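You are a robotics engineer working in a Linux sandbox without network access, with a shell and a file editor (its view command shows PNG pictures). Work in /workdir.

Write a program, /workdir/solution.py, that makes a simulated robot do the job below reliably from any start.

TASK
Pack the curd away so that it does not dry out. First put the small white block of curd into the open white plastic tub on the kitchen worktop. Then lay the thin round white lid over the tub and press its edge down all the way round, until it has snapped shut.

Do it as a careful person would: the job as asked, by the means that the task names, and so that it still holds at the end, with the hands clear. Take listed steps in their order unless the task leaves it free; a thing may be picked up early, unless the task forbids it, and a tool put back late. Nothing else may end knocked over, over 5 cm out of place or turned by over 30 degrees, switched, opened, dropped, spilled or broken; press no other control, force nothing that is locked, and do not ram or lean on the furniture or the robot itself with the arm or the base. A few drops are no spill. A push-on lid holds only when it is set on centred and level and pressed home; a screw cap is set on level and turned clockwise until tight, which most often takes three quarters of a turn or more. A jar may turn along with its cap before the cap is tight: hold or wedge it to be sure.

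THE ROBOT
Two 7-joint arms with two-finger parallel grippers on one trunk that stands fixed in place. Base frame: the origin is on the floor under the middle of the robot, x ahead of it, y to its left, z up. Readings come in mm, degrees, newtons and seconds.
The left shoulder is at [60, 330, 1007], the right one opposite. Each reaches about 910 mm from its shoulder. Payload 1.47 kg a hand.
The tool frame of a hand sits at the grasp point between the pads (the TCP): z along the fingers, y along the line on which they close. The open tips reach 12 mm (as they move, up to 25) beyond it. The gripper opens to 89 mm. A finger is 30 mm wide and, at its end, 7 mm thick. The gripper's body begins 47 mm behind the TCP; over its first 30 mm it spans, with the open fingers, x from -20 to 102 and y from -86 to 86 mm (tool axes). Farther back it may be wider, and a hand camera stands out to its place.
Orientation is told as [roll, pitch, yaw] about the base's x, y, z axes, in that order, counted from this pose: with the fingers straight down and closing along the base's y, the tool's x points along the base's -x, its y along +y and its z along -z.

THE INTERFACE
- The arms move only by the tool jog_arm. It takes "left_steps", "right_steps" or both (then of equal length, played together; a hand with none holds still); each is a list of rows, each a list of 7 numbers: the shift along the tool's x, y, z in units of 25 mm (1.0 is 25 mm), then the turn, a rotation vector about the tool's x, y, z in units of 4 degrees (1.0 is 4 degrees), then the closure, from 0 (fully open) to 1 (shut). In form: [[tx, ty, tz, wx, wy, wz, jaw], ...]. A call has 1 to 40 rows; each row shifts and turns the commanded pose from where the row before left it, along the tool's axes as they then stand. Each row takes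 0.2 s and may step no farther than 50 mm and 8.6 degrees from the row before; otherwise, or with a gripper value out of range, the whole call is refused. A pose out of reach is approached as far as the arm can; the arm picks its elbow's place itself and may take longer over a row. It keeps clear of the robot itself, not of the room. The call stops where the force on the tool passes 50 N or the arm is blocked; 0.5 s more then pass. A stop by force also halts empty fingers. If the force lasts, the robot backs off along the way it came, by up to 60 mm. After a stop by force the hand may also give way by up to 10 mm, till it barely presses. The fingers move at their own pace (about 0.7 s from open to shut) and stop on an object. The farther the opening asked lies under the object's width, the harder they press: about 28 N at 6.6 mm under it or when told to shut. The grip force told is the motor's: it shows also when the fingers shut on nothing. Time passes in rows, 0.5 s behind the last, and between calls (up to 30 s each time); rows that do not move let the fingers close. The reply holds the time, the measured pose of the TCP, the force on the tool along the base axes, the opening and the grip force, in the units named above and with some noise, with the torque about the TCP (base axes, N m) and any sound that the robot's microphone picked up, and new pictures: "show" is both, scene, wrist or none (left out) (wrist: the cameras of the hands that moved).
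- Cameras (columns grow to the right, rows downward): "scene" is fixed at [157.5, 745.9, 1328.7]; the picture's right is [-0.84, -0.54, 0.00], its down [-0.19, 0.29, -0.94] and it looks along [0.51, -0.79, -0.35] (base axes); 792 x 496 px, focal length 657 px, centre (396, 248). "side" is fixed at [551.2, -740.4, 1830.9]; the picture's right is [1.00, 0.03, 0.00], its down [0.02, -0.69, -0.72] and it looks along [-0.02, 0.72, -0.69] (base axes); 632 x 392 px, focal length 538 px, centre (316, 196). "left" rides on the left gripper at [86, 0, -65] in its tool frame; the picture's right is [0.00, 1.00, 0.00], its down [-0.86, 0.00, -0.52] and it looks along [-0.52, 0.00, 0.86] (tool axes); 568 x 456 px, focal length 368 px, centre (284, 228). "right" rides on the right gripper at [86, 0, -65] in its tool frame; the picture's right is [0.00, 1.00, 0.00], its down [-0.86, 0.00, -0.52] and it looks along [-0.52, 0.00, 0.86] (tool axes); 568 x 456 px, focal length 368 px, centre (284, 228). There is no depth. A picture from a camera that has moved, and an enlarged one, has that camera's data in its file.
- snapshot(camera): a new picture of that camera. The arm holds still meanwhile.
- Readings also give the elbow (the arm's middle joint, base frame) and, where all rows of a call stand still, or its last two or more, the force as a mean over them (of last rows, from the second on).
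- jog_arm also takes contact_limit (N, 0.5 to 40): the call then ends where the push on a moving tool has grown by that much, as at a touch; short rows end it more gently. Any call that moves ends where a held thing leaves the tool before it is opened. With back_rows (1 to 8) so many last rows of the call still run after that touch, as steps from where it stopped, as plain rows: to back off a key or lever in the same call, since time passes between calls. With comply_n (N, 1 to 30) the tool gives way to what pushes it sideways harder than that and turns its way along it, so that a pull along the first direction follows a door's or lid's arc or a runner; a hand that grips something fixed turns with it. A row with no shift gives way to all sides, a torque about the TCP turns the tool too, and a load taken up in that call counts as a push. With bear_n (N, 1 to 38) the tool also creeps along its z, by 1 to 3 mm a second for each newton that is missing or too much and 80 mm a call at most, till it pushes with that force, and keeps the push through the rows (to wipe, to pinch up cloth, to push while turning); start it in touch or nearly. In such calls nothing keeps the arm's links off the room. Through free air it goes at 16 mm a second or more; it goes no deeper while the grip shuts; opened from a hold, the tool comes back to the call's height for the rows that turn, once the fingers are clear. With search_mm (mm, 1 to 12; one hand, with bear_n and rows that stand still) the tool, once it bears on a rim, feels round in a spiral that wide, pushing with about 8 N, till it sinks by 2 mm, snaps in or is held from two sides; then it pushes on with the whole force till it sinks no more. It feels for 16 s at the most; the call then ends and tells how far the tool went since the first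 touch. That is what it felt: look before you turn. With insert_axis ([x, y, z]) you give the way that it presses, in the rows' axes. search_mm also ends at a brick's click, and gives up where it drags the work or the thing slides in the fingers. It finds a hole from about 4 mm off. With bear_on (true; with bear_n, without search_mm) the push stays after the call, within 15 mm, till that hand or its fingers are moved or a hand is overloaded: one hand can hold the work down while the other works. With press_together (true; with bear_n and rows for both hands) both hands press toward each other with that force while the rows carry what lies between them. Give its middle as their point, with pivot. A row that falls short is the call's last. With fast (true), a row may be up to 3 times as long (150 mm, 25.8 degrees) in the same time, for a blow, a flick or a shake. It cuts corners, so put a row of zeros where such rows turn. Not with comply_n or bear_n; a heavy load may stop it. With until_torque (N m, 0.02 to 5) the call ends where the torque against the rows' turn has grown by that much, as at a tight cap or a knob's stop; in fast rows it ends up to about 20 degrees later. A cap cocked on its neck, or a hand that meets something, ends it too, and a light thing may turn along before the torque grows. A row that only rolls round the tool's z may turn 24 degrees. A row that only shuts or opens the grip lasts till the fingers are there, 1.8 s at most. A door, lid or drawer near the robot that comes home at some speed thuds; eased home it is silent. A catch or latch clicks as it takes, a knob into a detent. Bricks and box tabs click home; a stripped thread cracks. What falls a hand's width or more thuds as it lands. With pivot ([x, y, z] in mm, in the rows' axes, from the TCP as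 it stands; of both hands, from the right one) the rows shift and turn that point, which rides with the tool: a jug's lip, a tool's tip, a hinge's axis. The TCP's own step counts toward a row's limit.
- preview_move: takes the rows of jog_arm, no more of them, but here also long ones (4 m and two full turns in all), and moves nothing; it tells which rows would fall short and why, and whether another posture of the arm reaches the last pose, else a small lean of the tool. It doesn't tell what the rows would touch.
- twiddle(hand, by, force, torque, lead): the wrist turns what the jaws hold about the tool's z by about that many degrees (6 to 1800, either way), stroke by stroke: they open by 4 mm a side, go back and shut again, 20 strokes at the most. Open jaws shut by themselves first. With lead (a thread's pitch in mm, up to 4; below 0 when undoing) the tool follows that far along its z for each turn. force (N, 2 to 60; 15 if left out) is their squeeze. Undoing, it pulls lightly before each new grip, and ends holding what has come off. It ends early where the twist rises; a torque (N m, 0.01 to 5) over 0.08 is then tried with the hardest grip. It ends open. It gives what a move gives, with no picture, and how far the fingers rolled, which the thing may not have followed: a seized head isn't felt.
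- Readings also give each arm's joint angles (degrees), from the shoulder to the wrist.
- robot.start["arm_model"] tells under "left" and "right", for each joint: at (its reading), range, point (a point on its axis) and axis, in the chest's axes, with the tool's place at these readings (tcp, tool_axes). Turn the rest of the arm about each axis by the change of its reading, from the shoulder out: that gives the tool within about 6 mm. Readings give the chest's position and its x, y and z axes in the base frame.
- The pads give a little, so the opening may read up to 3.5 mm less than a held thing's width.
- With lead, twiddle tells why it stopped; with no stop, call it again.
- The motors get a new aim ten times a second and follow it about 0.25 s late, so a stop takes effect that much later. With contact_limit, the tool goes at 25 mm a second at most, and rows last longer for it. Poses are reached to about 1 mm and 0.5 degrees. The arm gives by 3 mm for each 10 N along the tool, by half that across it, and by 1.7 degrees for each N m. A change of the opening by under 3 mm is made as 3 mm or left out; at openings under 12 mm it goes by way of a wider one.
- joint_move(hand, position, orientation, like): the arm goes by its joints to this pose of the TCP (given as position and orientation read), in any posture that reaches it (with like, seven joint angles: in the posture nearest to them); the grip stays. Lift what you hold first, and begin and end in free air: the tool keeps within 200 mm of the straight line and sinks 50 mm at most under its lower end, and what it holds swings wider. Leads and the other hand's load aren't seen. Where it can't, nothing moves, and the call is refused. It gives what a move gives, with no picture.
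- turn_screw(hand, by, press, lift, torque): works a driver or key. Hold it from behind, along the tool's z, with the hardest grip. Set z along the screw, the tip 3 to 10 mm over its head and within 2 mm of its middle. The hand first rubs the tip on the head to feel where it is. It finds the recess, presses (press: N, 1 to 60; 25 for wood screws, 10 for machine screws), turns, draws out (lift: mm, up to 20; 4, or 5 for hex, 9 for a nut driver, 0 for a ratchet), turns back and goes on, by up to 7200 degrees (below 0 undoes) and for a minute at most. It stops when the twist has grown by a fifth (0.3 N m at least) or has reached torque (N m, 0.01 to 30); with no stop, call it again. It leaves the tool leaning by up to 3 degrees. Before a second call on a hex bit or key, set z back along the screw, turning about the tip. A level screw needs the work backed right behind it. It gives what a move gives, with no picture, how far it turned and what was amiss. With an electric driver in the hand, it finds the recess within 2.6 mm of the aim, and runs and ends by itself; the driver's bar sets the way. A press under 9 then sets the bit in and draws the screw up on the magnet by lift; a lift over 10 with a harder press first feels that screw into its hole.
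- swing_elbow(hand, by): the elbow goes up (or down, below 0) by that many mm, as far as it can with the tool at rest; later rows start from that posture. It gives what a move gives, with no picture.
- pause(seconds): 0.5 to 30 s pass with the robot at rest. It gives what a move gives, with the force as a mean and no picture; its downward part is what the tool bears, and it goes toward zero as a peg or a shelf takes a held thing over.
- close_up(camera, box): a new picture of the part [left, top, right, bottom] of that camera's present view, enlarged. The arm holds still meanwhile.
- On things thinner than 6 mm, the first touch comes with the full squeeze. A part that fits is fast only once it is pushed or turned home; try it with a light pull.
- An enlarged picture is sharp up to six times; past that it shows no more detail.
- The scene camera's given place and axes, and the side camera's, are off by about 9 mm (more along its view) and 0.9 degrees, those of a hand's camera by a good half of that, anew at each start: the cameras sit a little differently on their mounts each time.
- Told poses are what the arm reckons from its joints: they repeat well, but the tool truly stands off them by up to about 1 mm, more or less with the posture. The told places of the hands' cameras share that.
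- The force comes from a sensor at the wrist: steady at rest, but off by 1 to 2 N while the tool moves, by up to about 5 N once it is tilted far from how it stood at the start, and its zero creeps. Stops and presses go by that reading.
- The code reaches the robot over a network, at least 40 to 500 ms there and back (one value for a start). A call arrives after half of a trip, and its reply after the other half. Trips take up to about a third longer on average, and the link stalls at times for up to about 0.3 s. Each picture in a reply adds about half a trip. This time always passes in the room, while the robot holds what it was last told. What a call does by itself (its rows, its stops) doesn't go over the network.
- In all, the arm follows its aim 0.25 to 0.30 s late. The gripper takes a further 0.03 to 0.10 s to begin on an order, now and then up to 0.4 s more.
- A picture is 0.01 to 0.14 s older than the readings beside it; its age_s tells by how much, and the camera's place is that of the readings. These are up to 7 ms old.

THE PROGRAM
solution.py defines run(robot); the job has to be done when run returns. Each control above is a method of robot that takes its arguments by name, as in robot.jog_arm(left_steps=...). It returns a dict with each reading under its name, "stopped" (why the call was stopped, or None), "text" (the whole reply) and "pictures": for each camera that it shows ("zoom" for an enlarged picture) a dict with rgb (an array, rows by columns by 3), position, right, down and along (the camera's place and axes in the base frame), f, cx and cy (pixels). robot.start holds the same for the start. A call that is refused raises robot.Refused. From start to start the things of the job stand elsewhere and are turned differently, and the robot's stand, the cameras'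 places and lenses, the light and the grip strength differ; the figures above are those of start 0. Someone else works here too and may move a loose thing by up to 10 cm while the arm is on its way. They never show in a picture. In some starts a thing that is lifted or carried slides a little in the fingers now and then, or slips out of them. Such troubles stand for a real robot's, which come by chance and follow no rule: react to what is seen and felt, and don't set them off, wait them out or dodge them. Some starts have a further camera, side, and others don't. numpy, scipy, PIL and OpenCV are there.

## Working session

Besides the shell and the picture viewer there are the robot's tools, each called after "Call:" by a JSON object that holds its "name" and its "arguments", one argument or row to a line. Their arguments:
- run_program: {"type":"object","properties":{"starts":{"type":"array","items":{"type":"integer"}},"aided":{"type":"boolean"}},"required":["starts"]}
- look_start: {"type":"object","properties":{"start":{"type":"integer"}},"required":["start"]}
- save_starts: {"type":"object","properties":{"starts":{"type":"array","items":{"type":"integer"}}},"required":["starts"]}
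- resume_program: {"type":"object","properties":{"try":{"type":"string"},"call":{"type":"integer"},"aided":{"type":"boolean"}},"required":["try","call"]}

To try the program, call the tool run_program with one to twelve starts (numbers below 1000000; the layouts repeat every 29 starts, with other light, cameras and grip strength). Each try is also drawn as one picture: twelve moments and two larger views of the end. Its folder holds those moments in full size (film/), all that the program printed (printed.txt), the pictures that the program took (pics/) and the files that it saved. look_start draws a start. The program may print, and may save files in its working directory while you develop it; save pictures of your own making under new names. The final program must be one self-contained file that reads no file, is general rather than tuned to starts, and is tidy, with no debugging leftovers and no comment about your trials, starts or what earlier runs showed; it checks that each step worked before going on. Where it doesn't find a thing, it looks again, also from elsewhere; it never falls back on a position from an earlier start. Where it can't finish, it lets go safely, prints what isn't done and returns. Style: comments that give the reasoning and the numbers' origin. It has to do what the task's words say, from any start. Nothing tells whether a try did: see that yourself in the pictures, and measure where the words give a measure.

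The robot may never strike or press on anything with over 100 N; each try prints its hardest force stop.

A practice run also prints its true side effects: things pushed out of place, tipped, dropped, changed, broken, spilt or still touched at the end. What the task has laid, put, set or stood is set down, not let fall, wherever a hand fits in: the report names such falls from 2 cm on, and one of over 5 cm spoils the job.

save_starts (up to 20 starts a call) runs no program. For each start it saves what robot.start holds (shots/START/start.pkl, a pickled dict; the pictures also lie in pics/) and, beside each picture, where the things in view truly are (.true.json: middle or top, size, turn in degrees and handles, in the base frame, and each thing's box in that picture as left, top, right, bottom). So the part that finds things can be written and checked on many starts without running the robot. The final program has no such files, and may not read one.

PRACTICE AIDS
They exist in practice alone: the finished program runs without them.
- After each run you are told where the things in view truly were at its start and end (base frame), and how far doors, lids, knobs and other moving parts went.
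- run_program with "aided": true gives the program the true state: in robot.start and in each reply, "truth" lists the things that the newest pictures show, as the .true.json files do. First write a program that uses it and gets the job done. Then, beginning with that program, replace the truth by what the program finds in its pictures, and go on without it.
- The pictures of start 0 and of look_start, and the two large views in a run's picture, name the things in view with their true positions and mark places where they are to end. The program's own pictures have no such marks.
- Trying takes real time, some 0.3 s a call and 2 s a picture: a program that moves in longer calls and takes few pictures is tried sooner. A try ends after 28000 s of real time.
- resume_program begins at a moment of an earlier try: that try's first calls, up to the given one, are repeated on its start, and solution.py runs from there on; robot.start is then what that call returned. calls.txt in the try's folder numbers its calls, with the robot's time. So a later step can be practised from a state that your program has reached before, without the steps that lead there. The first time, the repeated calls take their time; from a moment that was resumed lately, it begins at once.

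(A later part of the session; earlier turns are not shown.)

Call:
{"name": "run_program", "arguments": {
  "starts": [1,4,5,6,7,8,9,11,12,13],
  "aided": true
}}

```text
start 1: the program ran to its end; ended at 511 s after 228 calls; force stops 0; side effects: none; picture: runs/060_start1/film.png
truly, at the start (base frame, mm): curd block middle [745.0, 194.0, 850.0], turned 2.0 degrees; cream tub middle [642.0, -3.0, 891.0], turned -147.0 degrees; honey jar lid middle [610.0, 507.0, 936.0], turned -120.0 degrees; honey jar middle [610.0, 507.0, 883.0], turned -120.0 degrees; low crate middle [635.0, 597.0, 915.0], turned -90.0 degrees
truly, at the end (base frame, mm): curd block middle [645.0, -17.0, 854.0], turned 3.0 degrees; cream tub middle [652.0, -19.0, 891.0], turned -144.0 degrees; honey jar lid middle [610.0, 507.0, 936.0], turned -120.0 degrees; honey jar middle [610.0, 507.0, 883.0], turned -120.0 degrees; stereo power knob middle [777.0, 382.0, 1020.0], turned to 0.0 degrees (shut 0.0, open 70.0); low crate middle [635.0, 597.0, 915.0], turned -90.0 degrees; stereo volume knob middle [778.0, 287.0, 1020.0], turned to 0.0 degrees (shut 0.0, open 240.0)
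truly, parts that move: far kitchen drawer slides from 0 (shut) to 343 (open) mm: 0 at the start, 0 to 0 on the way, 0 at the end; stereo tuning knob turns from 0 (shut) to 270 (open) degrees: 0 at the start, 0 to 0 on the way, 0 at the end; stereo volume knob turns from 0 (shut) to 240 (open) degrees: 0 at the start, 0 to 0 on the way, 0 at the end; stereo power knob turns from 0 (shut) to 70 (open) degrees: 0 at the start, 0 to 0 on the way, 0 at the end; far cassette flap turns from 0 (shut) to 38 (open) degrees: -0 at the start, -0 to -0 on the way, -0 at the end; near cassette flap turns from 0 (shut) to 38 (open) degrees: -0 at the start, -0 to -0 on the way, -0 at the end; middle kitchen drawer slides from 0 (shut) to 343 (open) mm: 0 at the start, 0 to 0 on the way, 0 at the end
The curd is in the tub; the lid has snapped shut and is pressed down all the way round.

start 4: the program ran to its end; ended at 356 s after 189 calls; force stops 0; side effects: none; picture: runs/060_start4/film.png
truly, at the start (base frame, mm): curd block middle [648.0, 327.0, 850.0], turned 108.0 degrees; cheese tub top [605.0, 157.0, 834.0], turned -31.0 degrees; cream tub middle [605.0, 157.0, 891.0], turned -31.0 degrees; honey jar lid middle [610.0, 648.0, 936.0], turned -120.0 degrees; honey jar middle [610.0, 648.0, 883.0], turned -120.0 degrees
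truly, at the end (base frame, mm): curd block middle [607.0, 146.0, 854.0], turned 120.0 degrees; cheese tub top [607.0, 153.0, 834.0], turned -28.0 degrees; cream tub middle [607.0, 153.0, 891.0], turned -28.0 degrees; honey jar lid middle [610.0, 648.0, 936.0], turned -120.0 degrees; stereo volume knob middle [778.0, 428.0, 1020.0], turned to 0.0 degrees (shut 0.0, open 240.0); stereo power knob middle [777.0, 523.0, 1020.0], turned to 0.0 degrees (shut 0.0, open 70.0); honey jar middle [610.0, 648.0, 883.0], turned -120.0 degrees; stereo tuning knob middle [777.0, 333.0, 1020.0], turned to 0.0 degrees (shut 0.0, open 270.0); cream tub cap middle [607.0, 153.0, 952.0], turned 175.0 degrees
truly, parts that move: far kitchen drawer slides from 0 (shut) to 343 (open) mm: 0 at the start, 0 to 0 on the way, 0 at the end; stereo tuning knob turns from 0 (shut) to 270 (open) degrees: 0 at the start, 0 to 0 on the way, 0 at the end; stereo volume knob turns from 0 (shut) to 240 (open) degrees: 0 at the start, 0 to 0 on the way, 0 at the end; far cassette flap turns from 0 (shut) to 38 (open) degrees: -0 at the start, -0 to -0 on the way, -0 at the end; stereo power knob turns from 0 (shut) to 70 (open) degrees: 0 at the start, 0 to 0 on the way, 0 at the end; near cassette flap turns from 0 (shut) to 38 (open) degrees: -0 at the start, -0 to -0 on the way, -0 at the end; middle kitchen drawer slides from 0 (shut) to 343 (open) mm: 0 at the start, 0 to 0 on the way, 0 at the end
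The curd is in the tub; the lid has snapped shut and is pressed down all the way round.

start 5: the program ran to its end; ended at 308 s after 167 calls; force stops 0; side effects: none; picture: runs/060_start5/film.png
truly, at the start (base frame, mm): curd block middle [820.0, 85.0, 850.0], turned -23.0 degrees; cream tub middle [575.0, 26.0, 891.0], turned 180.0 degrees
truly, at the end (base frame, mm): curd block middle [585.0, 48.0, 854.0], turned -47.0 degrees; cream tub middle [576.0, 22.0, 891.0], turned 179.0 degrees; honey jar lid middle [610.0, 504.0, 936.0], turned -120.0 degrees; honey jar middle [610.0, 504.0, 883.0], turned -120.0 degrees; low crate middle [635.0, 594.0, 915.0], turned -90.0 degrees; stereo power knob middle [777.0, 379.0, 1020.0], turned to 0.0 degrees (shut 0.0, open 70.0); stereo volume knob middle [778.0, 284.0, 1020.0], turned to 0.0 degrees (shut 0.0, open 240.0)
truly, parts that move: stereo tuning knob turns from 0 (shut) to 270 (open) degrees: 0 at the start, 0 to 0 on the way, 0 at the end; far kitchen drawer slides from 0 (shut) to 343 (open) mm: 0 at the start, 0 to 0 on the way, 0 at the end; stereo volume knob turns from 0 (shut) to 240 (open) degrees: 0 at the start, 0 to 0 on the way, 0 at the end; stereo power knob turns from 0 (shut) to 70 (open) degrees: 0 at the start, 0 to 0 on the way, 0 at the end; far cassette flap turns from 0 (shut) to 38 (open) degrees: -0 at the start, -0 to -0 on the way, -0 at the end; near cassette flap turns from 0 (shut) to 38 (open) degrees: -0 at the start, -0 to -0 on the way, -0 at the end; middle kitchen drawer slides from 0 (shut) to 343 (open) mm: 0 at the start, 0 to 0 on the way, 0 at the end
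The curd is in the tub; the lid has snapped shut and is pressed down all the way round.

start 6: the program ran to its end; ended at 371 s after 204 calls; force stops 0; side effects: none; picture: runs/060_start6/film.png
truly, at the start (base frame, mm): curd block middle [701.0, 295.0, 850.0], turned 91.0 degrees; cream tub middle [686.0, 129.0, 891.0], turned 82.0 degrees; stereo tuning knob middle [777.0, 278.0, 1020.0], turned to 0.0 degrees (shut 0.0, open 270.0); cream tub cap middle [630.0, -100.0, 835.0], turned 180.0 degrees; stereo volume knob middle [778.0, 373.0, 1020.0], turned to 0.0 degrees (shut 0.0, open 240.0)
truly, at the end (base frame, mm): curd block middle [704.0, 126.0, 854.0], turned 132.0 degrees; cream tub middle [689.0, 127.0, 891.0], turned 79.0 degrees; honey jar lid middle [610.0, 593.0, 936.0], turned -120.0 degrees; honey jar middle [610.0, 593.0, 883.0], turned -120.0 degrees; stereo power knob middle [777.0, 468.0, 1020.0], turned to 0.0 degrees (shut 0.0, open 70.0); stereo volume knob middle [778.0, 373.0, 1020.0], turned to 0.0 degrees (shut 0.0, open 240.0); stereo tuning knob middle [777.0, 278.0, 1020.0], turned to 0.0 degrees (shut 0.0, open 270.0)
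truly, parts that move: stereo tuning knob turns from 0 (shut) to 270 (open) degrees: 0 at the start, 0 to 0 on the way, 0 at the end; stereo volume knob turns from 0 (shut) to 240 (open) degrees: 0 at the start, 0 to 0 on the way, 0 at the end; far kitchen drawer slides from 0 (shut) to 343 (open) mm: 0 at the start, 0 to 0 on the way, 0 at the end; far cassette flap turns from 0 (shut) to 38 (open) degrees: -0 at the start, -0 to -0 on the way, -0 at the end; stereo power knob turns from 0 (shut) to 70 (open) degrees: 0 at the start, 0 to 0 on the way, 0 at the end; near cassette flap turns from 0 (shut) to 38 (open) degrees: -0 at the start, -0 to -0 on the way, -0 at the end; middle kitchen drawer slides from 0 (shut) to 343 (open) mm: 0 at the start, 0 to 0 on the way, 0 at the end; near kitchen drawer slides from 0 (shut) to 343 (open) mm: 0 at the start, 0 to 0 on the way, 0 at the end
The curd is in the tub; the lid has snapped shut and is pressed down all the way round.

start 7: the program ran to its end; ended at 371 s after 157 calls; force stops 0; side effects: none; picture: runs/060_start7/film.png
truly, at the start (base frame, mm): curd block middle [662.0, 349.0, 850.0], turned -4.0 degrees; cream tub middle [612.0, 57.0, 891.0], turned 46.0 degrees
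truly, at the end (base frame, mm): curd block middle [626.0, 28.0, 854.0], turned 2.0 degrees; cream tub middle [615.0, 53.0, 891.0], turned 47.0 degrees; honey jar lid middle [610.0, 566.0, 936.0], turned -120.0 degrees; honey jar middle [610.0, 566.0, 883.0], turned -120.0 degrees; stereo power knob middle [777.0, 441.0, 1020.0], turned to 0.0 degrees (shut 0.0, open 70.0); stereo volume knob middle [778.0, 346.0, 1020.0], turned to 0.0 degrees (shut 0.0, open 240.0); low crate middle [635.0, 656.0, 915.0], turned -90.0 degrees
truly, parts that move: far kitchen drawer slides from 0 (shut) to 343 (open) mm: 0 at the start, 0 to 0 on the way, 0 at the end; stereo tuning knob turns from 0 (shut) to 270 (open) degrees: 0 at the start, 0 to 0 on the way, 0 at the end; stereo volume knob turns from 0 (shut) to 240 (open) degrees: 0 at the start, 0 to 0 on the way, 0 at the end; far cassette flap turns from 0 (shut) to 38 (open) degrees: -0 at the start, -0 to -0 on the way, -0 at the end; stereo power knob turns from 0 (shut) to 70 (open) degrees: 0 at the start, 0 to 0 on the way, 0 at the end; near cassette flap turns from 0 (shut) to 38 (open) degrees: -0 at the start, -0 to -0 on the way, -0 at the end; middle kitchen drawer slides from 0 (shut) to 343 (open) mm: 0 at the start, 0 to 0 on the way, 0 at the end
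The curd is in the tub; the lid has snapped shut and is pressed down all the way round.

start 8: the program ran to its end; ended at 478 s after 270 calls; force stops 0; side effects: none; picture: runs/060_start8/film.png
truly, at the start (base frame, mm): curd block middle [677.0, 315.0, 850.0], turned 38.0 degrees; cream tub middle [661.0, 103.0, 891.0], turned -2.0 degrees; honey jar lid middle [610.0, 521.0, 936.0], turned -120.0 degrees; honey jar middle [610.0, 521.0, 883.0], turned -120.0 degrees
truly, at the end (base frame, mm): curd block middle [648.0, 83.0, 854.0], turned 62.0 degrees; cream tub middle [654.0, 100.0, 891.0], turned -4.0 degrees; honey jar lid middle [610.0, 521.0, 936.0], turned -120.0 degrees; honey jar middle [610.0, 521.0, 883.0], turned -120.0 degrees; stereo power knob middle [777.0, 396.0, 1020.0], turned to 0.0 degrees (shut 0.0, open 70.0); low crate middle [635.0, 611.0, 915.0], turned -90.0 degrees; stereo volume knob middle [778.0, 301.0, 1020.0], turned to 0.0 degrees (shut 0.0, open 240.0)
truly, parts that move: far kitchen drawer slides from 0 (shut) to 343 (open) mm: 0 at the start, 0 to 0 on the way, 0 at the end; stereo tuning knob turns from 0 (shut) to 270 (open) degrees: 0 at the start, 0 to 0 on the way, 0 at the end; stereo volume knob turns from 0 (shut) to 240 (open) degrees: 0 at the start, 0 to 0 on the way, 0 at the end; far cassette flap turns from 0 (shut) to 38 (open) degrees: -0 at the start, -0 to -0 on the way, -0 at the end; stereo power knob turns from 0 (shut) to 70 (open) degrees: 0 at the start, 0 to 0 on the way, 0 at the end; near cassette flap turns from 0 (shut) to 38 (open) degrees: -0 at the start, -0 to -0 on the way, -0 at the end; middle kitchen drawer slides from 0 (shut) to 343 (open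) mm: 0 at the start, 0 to 0 on the way, 0 at the end; near kitchen drawer slides from 0 (shut) to 343 (open) mm: 0 at the start, 0 to 0 on the way, 0 at the end
Trying again: the curd is no longer where it was.
Trying again: what the left hand held slipped out.
The curd is in the tub; the lid has snapped shut and is pressed down all the way round.

start 9: the program ran to its end; ended at 381 s after 200 calls; force stops 0; side effects: none; picture: runs/060_start9/film.png
truly, at the start (base frame, mm): curd block middle [791.0, 43.0, 850.0], turned -168.0 degrees; cream tub middle [603.0, 77.0, 891.0], turned 9.0 degrees
truly, at the end (base frame, mm): curd block middle [583.0, 65.0, 854.0], turned -165.0 degrees; cream tub middle [601.0, 71.0, 891.0], turned 8.0 degrees; honey jar lid middle [610.0, 452.0, 936.0], turned -120.0 degrees; honey jar middle [610.0, 452.0, 883.0], turned -120.0 degrees; low crate middle [635.0, 542.0, 915.0], turned -90.0 degrees; stereo power knob middle [777.0, 327.0, 1020.0], turned to 0.0 degrees (shut 0.0, open 70.0)
truly, parts that move: stereo tuning knob turns from 0 (shut) to 270 (open) degrees: 0 at the start, 0 to 0 on the way, 0 at the end; far kitchen drawer slides from 0 (shut) to 343 (open) mm: 0 at the start, 0 to 0 on the way, 0 at the end; stereo volume knob turns from 0 (shut) to 240 (open) degrees: 0 at the start, 0 to 0 on the way, 0 at the end; stereo power knob turns from 0 (shut) to 70 (open) degrees: 0 at the start, 0 to 0 on the way, 0 at the end; far cassette flap turns from 0 (shut) to 38 (open) degrees: -0 at the start, -0 to -0 on the way, -0 at the end; near cassette flap turns from 0 (shut) to 38 (open) degrees: -0 at the start, -0 to -0 on the way, -0 at the end; middle kitchen drawer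 slides from 0 (shut) to 343 (open) mm: 0 at the start, 0 to 0 on the way, 0 at the end
The curd is in the tub; the lid has snapped shut and is pressed down all the way round.

start 11: the program ran to its end; ended at 475 s after 222 calls; force stops 0; side effects: none; picture: runs/060_start11/film.png
truly, at the start (base frame, mm): curd block middle [654.0, 239.0, 850.0], turned 59.0 degrees; cheese tub top [602.0, 22.0, 834.0], turned -109.0 degrees; cream tub middle [602.0, 22.0, 891.0], turned -109.0 degrees; honey jar lid middle [610.0, 461.0, 936.0], turned -120.0 degrees; stereo volume knob middle [777.0, 241.0, 1020.0], turned to 0.0 degrees (shut 0.0, open 240.0); stereo power knob middle [777.0, 336.0, 1020.0], turned to 0.0 degrees (shut 0.0, open 70.0); stereo tuning knob middle [777.0, 146.0, 1020.0], turned to 0.0 degrees (shut 0.0, open 270.0); honey jar middle [610.0, 461.0, 883.0], turned -120.0 degrees; cream tub cap middle [630.0, -200.0, 835.0], turned 180.0 degrees
truly, at the end (base frame, mm): curd block middle [590.0, 21.0, 854.0], turned 85.0 degrees; cheese tub top [607.0, 16.0, 834.0], turned -111.0 degrees; cream tub middle [607.0, 16.0, 891.0], turned -111.0 degrees; honey jar lid middle [610.0, 461.0, 936.0], turned -120.0 degrees; honey jar middle [610.0, 461.0, 883.0], turned -120.0 degrees; low crate middle [635.0, 551.0, 915.0], turned -90.0 degrees; stereo power knob middle [777.0, 336.0, 1020.0], turned to 0.0 degrees (shut 0.0, open 70.0)
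truly, parts that move: stereo volume knob turns from 0 (shut) to 240 (open) degrees: 0 at the start, 0 to 0 on the way, 0 at the end; stereo power knob turns from 0 (shut) to 70 (open) degrees: 0 at the start, 0 to 0 on the way, 0 at the end; stereo tuning knob turns from 0 (shut) to 270 (open) degrees: 0 at the start, 0 to 0 on the way, 0 at the end; far kitchen drawer slides from 0 (shut) to 343 (open) mm: 0 at the start, 0 to 0 on the way, 0 at the end; far cassette flap turns from 0 (shut) to 38 (open) degrees: -0 at the start, -0 to -0 on the way, -0 at the end; near cassette flap turns from 0 (shut) to 38 (open) degrees: -0 at the start, -0 to -0 on the way, -0 at the end; middle kitchen drawer slides from 0 (shut) to 343 (open) mm: 0 at the start, 0 to 0 on the way, 0 at the end
Trying again: the curd is no longer where it was.
The curd is in the tub; the lid has snapped shut and is pressed down all the way round.

start 12: the program ran to its end; ended at 333 s after 178 calls; force stops 0; side effects: none; picture: runs/060_start12/film.png
truly, at the start (base frame, mm): curd block middle [585.0, 365.0, 850.0], turned 127.0 degrees; cream tub middle [670.0, 122.0, 891.0], turned 115.0 degrees; cream tub cap middle [630.0, -100.0, 835.0], turned 180.0 degrees
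truly, at the end (base frame, mm): curd block middle [671.0, 145.0, 854.0], turned 161.0 degrees; cream tub middle [674.0, 119.0, 891.0], turned 114.0 degrees; honey jar lid middle [610.0, 571.0, 936.0], turned -120.0 degrees; honey jar middle [610.0, 571.0, 883.0], turned -120.0 degrees; stereo power knob middle [777.0, 446.0, 1020.0], turned to 0.0 degrees (shut 0.0, open 70.0); stereo volume knob middle [778.0, 351.0, 1020.0], turned to 0.0 degrees (shut 0.0, open 240.0); low crate middle [635.0, 661.0, 915.0], turned -90.0 degrees
truly, parts that move: far kitchen drawer slides from 0 (shut) to 343 (open) mm: 0 at the start, 0 to 0 on the way, 0 at the end; stereo tuning knob turns from 0 (shut) to 270 (open) degrees: 0 at the start, 0 to 0 on the way, 0 at the end; stereo volume knob turns from 0 (shut) to 240 (open) degrees: 0 at the start, 0 to 0 on the way, 0 at the end; far cassette flap turns from 0 (shut) to 38 (open) degrees: -0 at the start, -0 to -0 on the way, -0 at the end; stereo power knob turns from 0 (shut) to 70 (open) degrees: 0 at the start, 0 to 0 on the way, 0 at the end; near cassette flap turns from 0 (shut) to 38 (open) degrees: -0 at the start, -0 to -0 on the way, -0 at the end; middle kitchen drawer slides from 0 (shut) to 343 (open) mm: 0 at the start, 0 to 0 on the way, 0 at the end; near kitchen drawer slides from 0 (shut) to 343 (open) mm: 0 at the start, 0 to 0 on the way, 0 at the end
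Trying again: the curd is no longer where it was.
The curd is in the tub; the lid has snapped shut and is pressed down all the way round.

start 13: the program ran to its end; ended at 361 s after 178 calls; force stops 0; side effects: none; picture: runs/060_start13/film.png
truly, at the start (base frame, mm): curd block middle [557.0, 356.0, 850.0], turned 105.0 degrees; cheese tub top [656.0, 111.0, 834.0], turned 64.0 degrees; cream tub middle [656.0, 111.0, 891.0], turned 64.0 degrees
truly, at the end (base frame, mm): curd block middle [662.0, 111.0, 854.0], turned 105.0 degrees; cheese tub top [660.0, 109.0, 834.0], turned 64.0 degrees; cream tub middle [660.0, 109.0, 891.0], turned 64.0 degrees; honey jar lid middle [610.0, 547.0, 936.0], turned -120.0 degrees; honey jar middle [610.0, 547.0, 883.0], turned -120.0 degrees; stereo power knob middle [777.0, 422.0, 1020.0], turned to 0.0 degrees (shut 0.0, open 70.0); stereo volume knob middle [777.0, 327.0, 1020.0], turned to 0.0 degrees (shut 0.0, open 240.0); low crate middle [635.0, 637.0, 915.0], turned -90.0 degrees
truly, parts that move: far kitchen drawer slides from 0 (shut) to 343 (open) mm: 0 at the start, 0 to 0 on the way, 0 at the end; stereo tuning knob turns from 0 (shut) to 270 (open) degrees: 0 at the start, 0 to 0 on the way, 0 at the end; stereo volume knob turns from 0 (shut) to 240 (open) degrees: 0 at the start, 0 to 0 on the way, 0 at the end; far cassette flap turns from 0 (shut) to 38 (open) degrees: -0 at the start, -0 to -0 on the way, -0 at the end; stereo power knob turns from 0 (shut) to 70 (open) degrees: 0 at the start, 0 to 0 on the way, 0 at the end; near cassette flap turns from 0 (shut) to 38 (open) degrees: -0 at the start, -0 to -0 on the way, -0 at the end; middle kitchen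 drawer slides from 0 (shut) to 343 (open) mm: 0 at the start, 0 to 0 on the way, 0 at the end; near kitchen drawer slides from 0 (shut) to 343 (open) mm: 0 at the start, 0 to 0 on the way, 0 at the end
The curd is in the tub; the lid has snapped shut and is pressed down all the way round.
```

```bash
cd /workdir/runs; for d in 060_*; do echo "== $d: $(grep -E 'cap [0-9]' $d/log.txt | tail -1 | sed -E 's/.*STOP//; s/^[^|]*\|//' | cut -c1-200) snaps: $(grep -c 'heard.*snap' $d/log.txt)"; grep -E '^squeeze' $d/log.txt | tr '\n' ';' | sed -E 's/([0-9]\.[0-9])[0-9]+/\1/g'; echo; done
```

```text
== 060_start1:  ock 645.0,-17.0,854.0 t0 y3.0 | tub 652.0,-19.0,891.0 t0 y-144.0 | cap 652.0,-19.0,951.0 t0 y-145.0 snaps: 1
squeeze 54.1 46.1 1.6;squeeze 54.1 45.1 2.8;
== 060_start11:  ock 590.0,21.0,854.0 t0 y85.0 | tub 607.0,16.0,891.0 t0 y-111.0 | cap 607.0,16.0,951.0 t0 y-179.0 snaps: 1
squeeze 53.8 45.8 0.3;squeeze 53.8 44.8 1.9;
== 060_start12:  ock 671.0,145.0,854.0 t0 y161.0 | tub 674.0,119.0,891.0 t0 y114.0 | cap 674.0,119.0,951.0 t0 y180.0 snaps: 1
squeeze 57.4 49.4 2.3;
== 060_start13:  ock 662.0,111.0,854.0 t0 y105.0 | tub 660.0,109.0,891.0 t0 y64.0 | cap 660.0,109.0,951.0 t0 y-180.0 snaps: 1
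squeeze 57.8 49.8 1.2;squeeze 57.8 48.8 1.1;squeeze 57.8 47.8 1.2;
== 060_start4:  ock 607.0,146.0,854.0 t0 y120.0 | tub 607.0,153.0,891.0 t0 y-28.0 | cap 607.0,153.0,952.0 t0 y175.0 snaps: 1
squeeze 54.1 46.1 2.4;
== 060_start5:  ock 585.0,48.0,854.0 t0 y-47.0 | tub 576.0,22.0,891.0 t0 y179.0 | cap 576.0,22.0,951.0 t0 y180.0 snaps: 1
squeeze 61.6 53.6 1.5;
== 060_start6:  ock 704.0,126.0,854.0 t0 y132.0 | tub 689.0,127.0,891.0 t0 y79.0 | cap 689.0,127.0,951.0 t0 y174.0 snaps: 1
squeeze 57.1 49.1 2.3;
== 060_start7:  ock 626.0,28.0,854.0 t0 y2.0 | tub 615.0,53.0,891.0 t0 y47.0 | cap 615.0,53.0,951.0 t0 y180.0 snaps: 1
squeeze 56.1 48.1 1.7;
== 060_start8:  ock 648.0,83.0,854.0 t0 y62.0 | tub 654.0,100.0,891.0 t0 y-4.0 | cap 654.0,100.0,951.0 t0 y-178.0 snaps: 1
squeeze 60.1 52.1 1.9;squeeze 54.1 46.1 2.3;
== 060_start9:  ock 583.0,65.0,854.0 t0 y-165.0 | tub 601.0,71.0,891.0 t0 y8.0 | cap 601.0,71.0,952.0 t0 y-171.0 snaps: 1
squeeze 57.7 49.7 1.3;squeeze 57.7 48.7 0.1;squeeze 57.7 47.7 1.5;
```

View /workdir/runs/060_start8/film.png

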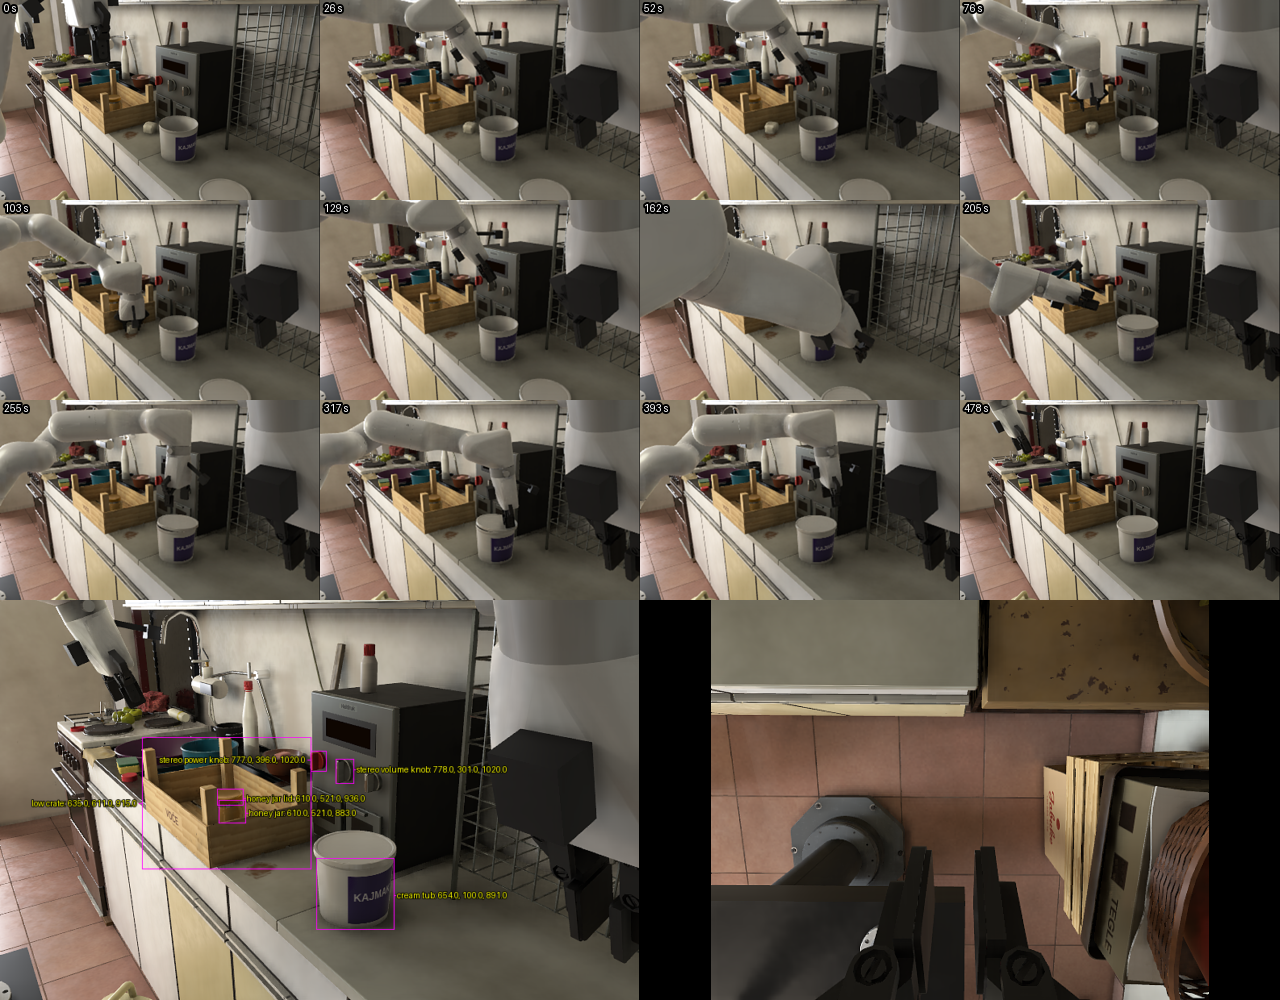

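```bash
cd /workdir/dev; grep -n -E 'FAILED|squeeze ' ../runs/060_start8/log.txt | head; n=$(grep -n 'slipped' ../runs/060_start8/log.txt | head -1 | cut -d: -f1); sed -n "$((n-22)),$((n+3))p" ../runs/060_start8/log.txt | grep -v '^     q' | sed -E 's/\| cap [^|]*//; s/\.0\b//g' | cut -c1-230
```

```text
50:FAILED the curd is no longer where it was
71:squeeze 60.154317069967476 52.154317069967476 1.9
75:FAILED what the left hand held slipped out
94:squeeze 54.10285377197101 46.10285377197101 2.3
34 locate>look>grip l t54 p 621.6,116.9,1131.6 o -0.3,31.3,159.3 F 0.1,1.1,0.3 w 88.8 ff 0  | ock 614,360,850 t0 y44 | tub 661,103,891 t0 y-2 
35 locate>look>picture l t54 p 621.6,116.9,1131.6 o -0.3,31.3,159.3 F 0.1,1.1,0.3 w 88.8 ff 0  | ock 614,360,850 t0 y44 | tub 661,103,891 t0 y-2 
relief 0.009790515527129173 False [0. 0.]
36 locate>look>transfer l t55 p 634.9,316.3,1029.6 o 0.1,31.2,178.5 F 0.4,0.2,0.7 w 88.8 ff 0.1  | ock 614,360,850 t0 y44 | tub 661,103,891 t0 y-2
37 locate>look>picture l t55 p 634.9,316.3,1029.6 o 0.1,31.2,178.5 F 0.4,0.2,0.7 w 88.8 ff 0.1  | ock 614,360,850 t0 y44 | tub 661,103,891 t0 y-2
38 locate>look>transfer l t56 p 573.8,358.7,1100.4 o 0.2,31.1,-176.7 F 0.6,0.7,0.2 w 88.8 ff 0.1  | ock 614,360,850 t0 y44 | tub 661,103,891 t0 y-2
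39 locate>look>picture l t56 p 573.8,358.7,1100.4 o 0.2,31.1,-176.7 F 0.6,0.7,0.2 w 88.8 ff 0.1  | ock 614,360,850 t0 y44 | tub 661,103,891 t0 y-2
40 pack_curd>take_curd>transfer l t60 p 604.2,339.2,929.7 o 0.2,-16.2,68.8 F 0.3,-0.4,0.2 w 88.8 ff 0  | ock 614,360,850 t0 y44 | tub 661,103,891 t0 y-2
41 take_curd>move>line l t60 p 606.2,345.7,908.8 o -0.2,-15.6,69.1 F 0.3,-0.3,0.2 w 88.8 ff 0.1  | ock 614,360,850 t0 y44 | tub 661,103,891 t0 y-2
42 pack_curd>take_curd>picture l t60 p 606.2,345.7,908.8 o -0.2,-15.6,69.1 F 0.3,-0.3,0.2 w 88.8 ff 0.1  | ock 614,360,850 t0 y44 | tub 661,103,891 t0 y-2
curd_is_at [0.16 0.38 0.78] 36
43 pack_curd>take_curd>line l t65 p 610.9,357.8,862.9 o 0.2,-16.1,69 F 0.2,-0.5,0.5 w 88.8 ff 0.2  | ock 614,360,850 t0 y44 | tub 661,103,891 t0 y-2
44 take_curd>squeeze_curd>grip l t66 p 611,357.8,862.9 o 0.2,-16.1,68.9 F 0.2,-0.5,0.5 w 68.1 ff 0  | ock 614,360,850 t0 y44 | tub 661,103,891 t0 y-2
45 take_curd>squeeze_curd>grip l t68 p 611.2,357.8,863.6 o 0.1,-16.2,68.9 F 0.4,-0.7,2.1 w 53.1 ff 1.9  | ock 612,361,850 t0 y46 | tub 661,103,891 t0 y-2
squeeze 60.154317069967476 52.154317069967476 1.9
49 take_curd>move>line l t72 p 610.9,357.6,876.8 o 0.2,-16.1,68.9 F 0.2,-0.3,-1.3 w 52.9 ff 2.1  | ock 611,361,863 t0 y46 | tub 661,103,891 t0 y-2
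50 take_curd>move>line l t74 p 611.3,357.9,953.1 o 0.1,-16.2,69 F 0.1,-0.1,0.1 w 52 ff 0 STOP | ock 617,360,850 t0 y63 | tub 661,103,891 t0 y-2
   >> ['stopped in row 6 (left hand): the held thing left the tool; the commanded pose is now the measured one']
FAILED what the left hand held slipped out
55 back_off>shift>line l t80 p 604.2,340.1,1020.7 o 0.1,-16.1,68.9 F 0.5,-0.2,-0.2 w 52 ff 0  | ock 617,360,850 t0 y63 | tub 661,103,891 t0 y-2
56 locate>look>transfer l t82 p 622.5,116.8,1131.8 o 0,31.3,159.3 F 0.2,1,0.4 w 52 ff 0.1  | ock 617,360,850 t0 y63 | tub 661,103,891 t0 y-2 
```

Call:
{"name": "run_program", "arguments": {
  "starts": [16,17,18,19,21,22,25,26,27,28],
  "aided": true
}}

```text
start 16: the program ran to its end; ended at 399 s after 211 calls; force stops 0; side effects: none; picture: runs/061_start16/film.png
truly, at the start (base frame, mm): curd block middle [712.0, 261.0, 850.0], turned 171.0 degrees; cream tub middle [701.0, 24.0, 891.0], turned 98.0 degrees
truly, at the end (base frame, mm): curd block middle [716.0, 8.0, 854.0], turned -145.0 degrees; cream tub middle [699.0, 23.0, 891.0], turned 96.0 degrees; honey jar lid middle [660.0, 533.0, 936.0], turned -120.0 degrees; honey jar middle [660.0, 533.0, 883.0], turned -120.0 degrees
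truly, parts that move: stereo tuning knob turns from 0 (shut) to 270 (open) degrees: 0 at the start, 0 to 0 on the way, 0 at the end; stereo volume knob turns from 0 (shut) to 240 (open) degrees: 0 at the start, 0 to 0 on the way, 0 at the end; far cassette flap turns from 0 (shut) to 38 (open) degrees: -0 at the start, -0 to -0 on the way, -0 at the end; stereo power knob turns from 0 (shut) to 70 (open) degrees: 0 at the start, 0 to 0 on the way, 0 at the end; near cassette flap turns from 0 (shut) to 38 (open) degrees: -0 at the start, -0 to -0 on the way, -0 at the end; middle kitchen drawer slides from 0 (shut) to 343 (open) mm: 0 at the start, 0 to 0 on the way, 0 at the end; far kitchen drawer slides from 0 (shut) to 343 (open) mm: 0 at the start, 0 to 0 on the way, 0 at the end
The curd is in the tub; the lid has snapped shut and is pressed down all the way round.

start 17: the program ran to its end; ended at 461 s after 205 calls; force stops 0; side effects: none; picture: runs/061_start17/film.png
truly, at the start (base frame, mm): curd block middle [719.0, 370.0, 850.0], turned -168.0 degrees; cream tub middle [676.0, 33.0, 891.0], turned 80.0 degrees; cream tub cap middle [630.0, -150.0, 835.0], turned 180.0 degrees
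truly, at the end (base frame, mm): curd block middle [675.0, 30.0, 854.0], turned -160.0 degrees; cream tub middle [671.0, 33.0, 891.0], turned 90.0 degrees; honey jar lid middle [610.0, 557.0, 936.0], turned -120.0 degrees; honey jar middle [610.0, 557.0, 883.0], turned -120.0 degrees; stereo power knob middle [777.0, 432.0, 1020.0], turned to 0.0 degrees (shut 0.0, open 70.0); stereo volume knob middle [777.0, 337.0, 1020.0], turned to 0.0 degrees (shut 0.0, open 240.0); low crate middle [635.0, 647.0, 915.0], turned -90.0 degrees
truly, parts that move: far kitchen drawer slides from 0 (shut) to 343 (open) mm: 0 at the start, 0 to 0 on the way, 0 at the end; stereo tuning knob turns from 0 (shut) to 270 (open) degrees: 0 at the start, 0 to 0 on the way, 0 at the end; stereo volume knob turns from 0 (shut) to 240 (open) degrees: 0 at the start, 0 to 0 on the way, 0 at the end; far cassette flap turns from 0 (shut) to 38 (open) degrees: -0 at the start, -0 to -0 on the way, -0 at the end; stereo power knob turns from 0 (shut) to 70 (open) degrees: 0 at the start, 0 to 0 on the way, 0 at the end; near cassette flap turns from 0 (shut) to 38 (open) degrees: -0 at the start, -0 to -0 on the way, -0 at the end; middle kitchen drawer slides from 0 (shut) to 343 (open) mm: 0 at the start, 0 to 0 on the way, 0 at the end; near kitchen drawer slides from 0 (shut) to 343 (open) mm: 0 at the start, 0 to 0 on the way, 0 at the end
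Trying again: the curd is no longer where it was.
The curd is in the tub; the lid has snapped shut and is pressed down all the way round.

start 18: the program ran to its end; ended at 315 s after 157 calls; force stops 0; side effects: none; picture: runs/061_start18/film.png
truly, at the start (base frame, mm): curd block middle [740.0, 283.0, 850.0], turned -176.0 degrees; cheese tub top [611.0, 156.0, 834.0], turned -73.0 degrees; cream tub middle [611.0, 156.0, 891.0], turned -73.0 degrees
truly, at the end (base frame, mm): curd block middle [611.0, 149.0, 854.0], turned 179.0 degrees; cheese tub top [615.0, 155.0, 834.0], turned -73.0 degrees; cream tub middle [615.0, 155.0, 891.0], turned -73.0 degrees; stereo power knob middle [777.0, 425.0, 1020.0], turned to 0.0 degrees (shut 0.0, open 70.0); stereo volume knob middle [778.0, 330.0, 1020.0], turned to 0.0 degrees (shut 0.0, open 240.0); cream tub cap middle [615.0, 155.0, 951.0], turned 178.0 degrees; low crate middle [635.0, 640.0, 915.0], turned -90.0 degrees
truly, parts that move: far kitchen drawer slides from 0 (shut) to 343 (open) mm: 0 at the start, 0 to 0 on the way, 0 at the end; stereo tuning knob turns from 0 (shut) to 270 (open) degrees: 0 at the start, 0 to 0 on the way, 0 at the end; stereo volume knob turns from 0 (shut) to 240 (open) degrees: 0 at the start, 0 to 0 on the way, 0 at the end; far cassette flap turns from 0 (shut) to 38 (open) degrees: -0 at the start, -0 to -0 on the way, -0 at the end; stereo power knob turns from 0 (shut) to 70 (open) degrees: 0 at the start, 0 to 0 on the way, 0 at the end; near cassette flap turns from 0 (shut) to 38 (open) degrees: -0 at the start, -0 to -0 on the way, -0 at the end; middle kitchen drawer slides from 0 (shut) to 343 (open) mm: 0 at the start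, 0 to 0 on the way, 0 at the end
The curd is in the tub; the lid has snapped shut and is pressed down all the way round.

start 19: the program ran to its end; ended at 384 s after 174 calls; force stops 0; side effects: none; picture: runs/061_start19/film.png
truly, at the start (base frame, mm): curd block middle [682.0, 324.0, 850.0], turned 53.0 degrees; cream tub middle [669.0, 157.0, 891.0], turned -34.0 degrees
truly, at the end (base frame, mm): curd block middle [658.0, 140.0, 854.0], turned 66.0 degrees; cream tub middle [672.0, 157.0, 891.0], turned -33.0 degrees; honey jar lid middle [610.0, 511.0, 936.0], turned -120.0 degrees; honey jar middle [610.0, 511.0, 883.0], turned -120.0 degrees; stereo power knob middle [777.0, 386.0, 1020.0], turned to 0.0 degrees (shut 0.0, open 70.0); low crate middle [635.0, 601.0, 915.0], turned -90.0 degrees; stereo volume knob middle [778.0, 291.0, 1020.0], turned to 0.0 degrees (shut 0.0, open 240.0)
truly, parts that move: far kitchen drawer slides from 0 (shut) to 343 (open) mm: 0 at the start, 0 to 0 on the way, 0 at the end; stereo tuning knob turns from 0 (shut) to 270 (open) degrees: 0 at the start, 0 to 0 on the way, 0 at the end; stereo volume knob turns from 0 (shut) to 240 (open) degrees: 0 at the start, 0 to 0 on the way, 0 at the end; stereo power knob turns from 0 (shut) to 70 (open) degrees: 0 at the start, 0 to 0 on the way, 0 at the end; far cassette flap turns from 0 (shut) to 38 (open) degrees: -0 at the start, -0 to -0 on the way, -0 at the end; near cassette flap turns from 0 (shut) to 38 (open) degrees: -0 at the start, -0 to -0 on the way, -0 at the end; middle kitchen drawer slides from 0 (shut) to 343 (open) mm: 0 at the start, 0 to 0 on the way, 0 at the end; near kitchen drawer slides from 0 (shut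) to 343 (open) mm: 0 at the start, 0 to 0 on the way, 0 at the end
Trying again: the curd is no longer where it was.
The curd is in the tub; the lid has snapped shut and is pressed down all the way round.

start 21: the program ran to its end; ended at 391 s after 189 calls; force stops 0; side effects: none; picture: runs/061_start21/film.png
truly, at the start (base frame, mm): curd block middle [638.0, 276.0, 850.0], turned -101.0 degrees; cream tub middle [640.0, 50.0, 891.0], turned -76.0 degrees
truly, at the end (base frame, mm): curd block middle [647.0, 32.0, 854.0], turned -147.0 degrees; cream tub middle [639.0, 47.0, 891.0], turned -76.0 degrees; honey jar lid middle [610.0, 456.0, 936.0], turned -120.0 degrees; honey jar middle [610.0, 456.0, 883.0], turned -120.0 degrees; low crate middle [635.0, 546.0, 915.0], turned -90.0 degrees; stereo power knob middle [777.0, 331.0, 1020.0], turned to 0.0 degrees (shut 0.0, open 70.0)
truly, parts that move: stereo tuning knob turns from 0 (shut) to 270 (open) degrees: 0 at the start, 0 to 0 on the way, 0 at the end; far kitchen drawer slides from 0 (shut) to 343 (open) mm: 0 at the start, 0 to 0 on the way, 0 at the end; stereo volume knob turns from 0 (shut) to 240 (open) degrees: 0 at the start, 0 to 0 on the way, 0 at the end; stereo power knob turns from 0 (shut) to 70 (open) degrees: 0 at the start, 0 to 0 on the way, 0 at the end; far cassette flap turns from 0 (shut) to 38 (open) degrees: -0 at the start, -0 to -0 on the way, -0 at the end; near cassette flap turns from 0 (shut) to 38 (open) degrees: -0 at the start, -0 to -0 on the way, -0 at the end; middle kitchen drawer slides from 0 (shut) to 343 (open) mm: 0 at the start, 0 to 0 on the way, 0 at the end; near kitchen drawer slides from 0 (shut) to 343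 (open) mm: 0 at the start, 0 to 0 on the way, 0 at the end
The curd is in the tub; the lid has snapped shut and is pressed down all the way round.

start 22: the program ran to its end; ended at 405 s after 181 calls; force stops 0; side effects: none; picture: runs/061_start22/film.png
truly, at the start (base frame, mm): curd block middle [604.0, 265.0, 850.0], turned -160.0 degrees; cream tub middle [677.0, 33.0, 891.0], turned 15.0 degrees; cream tub cap middle [630.0, -250.0, 835.0], turned 180.0 degrees
truly, at the end (base frame, mm): curd block middle [670.0, 36.0, 854.0], turned -159.0 degrees; cream tub middle [671.0, 33.0, 891.0], turned 14.0 degrees; honey jar lid middle [610.0, 442.0, 936.0], turned -120.0 degrees; honey jar middle [610.0, 442.0, 883.0], turned -120.0 degrees; low crate middle [635.0, 532.0, 915.0], turned -90.0 degrees; stereo power knob middle [777.0, 317.0, 1020.0], turned to 0.0 degrees (shut 0.0, open 70.0)
truly, parts that move: stereo tuning knob turns from 0 (shut) to 270 (open) degrees: 0 at the start, 0 to 0 on the way, 0 at the end; stereo volume knob turns from 0 (shut) to 240 (open) degrees: 0 at the start, 0 to 0 on the way, 0 at the end; stereo power knob turns from 0 (shut) to 70 (open) degrees: 0 at the start, 0 to 0 on the way, 0 at the end; far cassette flap turns from 0 (shut) to 38 (open) degrees: -0 at the start, -0 to -0 on the way, -0 at the end; near cassette flap turns from 0 (shut) to 38 (open) degrees: -0 at the start, -0 to -0 on the way, -0 at the end; middle kitchen drawer slides from 0 (shut) to 343 (open) mm: 0 at the start, 0 to 0 on the way, 0 at the end; far kitchen drawer slides from 0 (shut) to 343 (open) mm: 0 at the start, 0 to 0 on the way, 0 at the end
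Trying again: the curd is no longer where it was.
The curd is in the tub; the lid has snapped shut and is pressed down all the way round.

start 25: the program ran to its end; ended at 464 s after 212 calls; force stops 0; side effects: none; picture: runs/061_start25/film.png
truly, at the start (base frame, mm): curd block middle [749.0, 269.0, 850.0], turned -62.0 degrees; cream tub middle [728.0, 44.0, 891.0], turned -171.0 degrees
truly, at the end (base frame, mm): curd block middle [729.0, 43.0, 854.0], turned -169.0 degrees; cream tub middle [724.0, 44.0, 891.0], turned -171.0 degrees; honey jar lid middle [660.0, 493.0, 936.0], turned -120.0 degrees; honey jar middle [660.0, 493.0, 883.0], turned -120.0 degrees; low crate middle [685.0, 583.0, 915.0], turned -90.0 degrees
truly, parts that move: stereo tuning knob turns from 0 (shut) to 270 (open) degrees: 0 at the start, 0 to 0 on the way, 0 at the end; stereo volume knob turns from 0 (shut) to 240 (open) degrees: 0 at the start, 0 to 0 on the way, 0 at the end; stereo power knob turns from 0 (shut) to 70 (open) degrees: 0 at the start, 0 to 0 on the way, 0 at the end; far cassette flap turns from 0 (shut) to 38 (open) degrees: -0 at the start, -0 to -0 on the way, -0 at the end; near cassette flap turns from 0 (shut) to 38 (open) degrees: -0 at the start, -0 to -0 on the way, -0 at the end; middle kitchen drawer slides from 0 (shut) to 343 (open) mm: 0 at the start, 0 to 0 on the way, 0 at the end; far kitchen drawer slides from 0 (shut) to 343 (open) mm: 0 at the start, 0 to 0 on the way, 0 at the end; near kitchen drawer slides from 0 (shut) to 343 (open) mm: 0 at the start, 0 to 0 on the way, 0 at the end
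Trying again: the curd is no longer where it was.
The curd is in the tub; the lid has snapped shut and is pressed down all the way round.

start 26: the program ran to its end; ended at 290 s after 155 calls; force stops 0; side effects: none; picture: runs/061_start26/film.png
truly, at the start (base frame, mm): curd block middle [628.0, 374.0, 850.0], turned 35.0 degrees; cream tub middle [641.0, 146.0, 891.0], turned 152.0 degrees; cream tub cap middle [630.0, -150.0, 835.0], turned 180.0 degrees
truly, at the end (base frame, mm): curd block middle [657.0, 123.0, 854.0], turned 37.0 degrees; cream tub middle [643.0, 143.0, 891.0], turned 154.0 degrees; honey jar lid middle [610.0, 575.0, 936.0], turned -120.0 degrees; stereo power knob middle [777.0, 450.0, 1020.0], turned to 0.0 degrees (shut 0.0, open 70.0); stereo volume knob middle [778.0, 355.0, 1020.0], turned to 0.0 degrees (shut 0.0, open 240.0); low crate middle [635.0, 665.0, 915.0], turned -90.0 degrees
truly, parts that move: far kitchen drawer slides from 0 (shut) to 343 (open) mm: 0 at the start, 0 to 0 on the way, 0 at the end; stereo tuning knob turns from 0 (shut) to 270 (open) degrees: 0 at the start, 0 to 0 on the way, 0 at the end; stereo volume knob turns from 0 (shut) to 240 (open) degrees: 0 at the start, 0 to 0 on the way, 0 at the end; far cassette flap turns from 0 (shut) to 38 (open) degrees: -0 at the start, -0 to -0 on the way, -0 at the end; stereo power knob turns from 0 (shut) to 70 (open) degrees: 0 at the start, 0 to 0 on the way, 0 at the end; near cassette flap turns from 0 (shut) to 38 (open) degrees: -0 at the start, -0 to -0 on the way, -0 at the end; middle kitchen drawer slides from 0 (shut) to 343 (open) mm: 0 at the start, 0 to 0 on the way, 0 at the end
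The curd is in the tub; the lid has snapped shut and is pressed down all the way round.

start 27: the program ran to its end; ended at 439 s after 196 calls; force stops 0; side effects: none; picture: runs/061_start27/film.png
truly, at the start (base frame, mm): curd block middle [699.0, 347.0, 850.0], turned -103.0 degrees; cheese tub top [670.0, 139.0, 834.0], turned 168.0 degrees; cream tub middle [670.0, 139.0, 891.0], turned 168.0 degrees; honey jar lid middle [660.0, 556.0, 936.0], turned -120.0 degrees
truly, at the end (base frame, mm): curd block middle [682.0, 132.0, 854.0], turned -101.0 degrees; cheese tub top [672.0, 135.0, 834.0], turned 167.0 degrees; cream tub middle [672.0, 135.0, 891.0], turned 167.0 degrees; honey jar lid middle [660.0, 556.0, 936.0], turned -120.0 degrees; honey jar middle [660.0, 556.0, 883.0], turned -120.0 degrees
truly, parts that move: far kitchen drawer slides from 0 (shut) to 343 (open) mm: 0 at the start, 0 to 0 on the way, 0 at the end; stereo tuning knob turns from 0 (shut) to 270 (open) degrees: 0 at the start, 0 to 0 on the way, 0 at the end; stereo volume knob turns from 0 (shut) to 240 (open) degrees: 0 at the start, 0 to 0 on the way, 0 at the end; far cassette flap turns from 0 (shut) to 38 (open) degrees: -0 at the start, -0 to -0 on the way, -0 at the end; stereo power knob turns from 0 (shut) to 70 (open) degrees: 0 at the start, 0 to 0 on the way, 0 at the end; near cassette flap turns from 0 (shut) to 38 (open) degrees: -0 at the start, -0 to -0 on the way, -0 at the end; middle kitchen drawer slides from 0 (shut) to 343 (open) mm: 0 at the start, 0 to 0 on the way, 0 at the end; near kitchen drawer slides from 0 (shut) to 343 (open) mm: 0 at the start, 0 to 0 on the way, 0 at the end
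The curd is in the tub; the lid has snapped shut and is pressed down all the way round.

start 28: the program ran to its end; ended at 412 s after 193 calls; force stops 0; side effects: none; picture: runs/061_start28/film.png
truly, at the start (base frame, mm): curd block middle [742.0, 340.0, 850.0], turned -165.0 degrees; cream tub middle [664.0, 207.0, 891.0], turned -167.0 degrees
truly, at the end (base frame, mm): curd block middle [681.0, 221.0, 854.0], turned -137.0 degrees; cream tub middle [664.0, 204.0, 891.0], turned -170.0 degrees; stereo power knob middle [777.0, 462.0, 1020.0], turned to 0.0 degrees (shut 0.0, open 70.0); stereo volume knob middle [777.0, 367.0, 1020.0], turned to 0.0 degrees (shut 0.0, open 240.0); cream tub cap middle [664.0, 204.0, 952.0], turned -172.0 degrees
truly, parts that move: far kitchen drawer slides from 0 (shut) to 343 (open) mm: 0 at the start, 0 to 0 on the way, 0 at the end; stereo tuning knob turns from 0 (shut) to 270 (open) degrees: 0 at the start, 0 to 0 on the way, 0 at the end; stereo volume knob turns from 0 (shut) to 240 (open) degrees: 0 at the start, 0 to 0 on the way, 0 at the end; far cassette flap turns from 0 (shut) to 38 (open) degrees: -0 at the start, -0 to -0 on the way, -0 at the end; stereo power knob turns from 0 (shut) to 70 (open) degrees: 0 at the start, 0 to 0 on the way, 0 at the end; near cassette flap turns from 0 (shut) to 38 (open) degrees: -0 at the start, -0 to -0 on the way, -0 at the end; middle kitchen drawer slides from 0 (shut) to 343 (open) mm: 0 at the start, 0 to 0 on the way, 0 at the end; near kitchen drawer slides from 0 (shut) to 343 (open) mm: 0 at the start, 0 to 0 on the way, 0 at the end
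The curd is in the tub; the lid has snapped shut and is pressed down all the way round.
```

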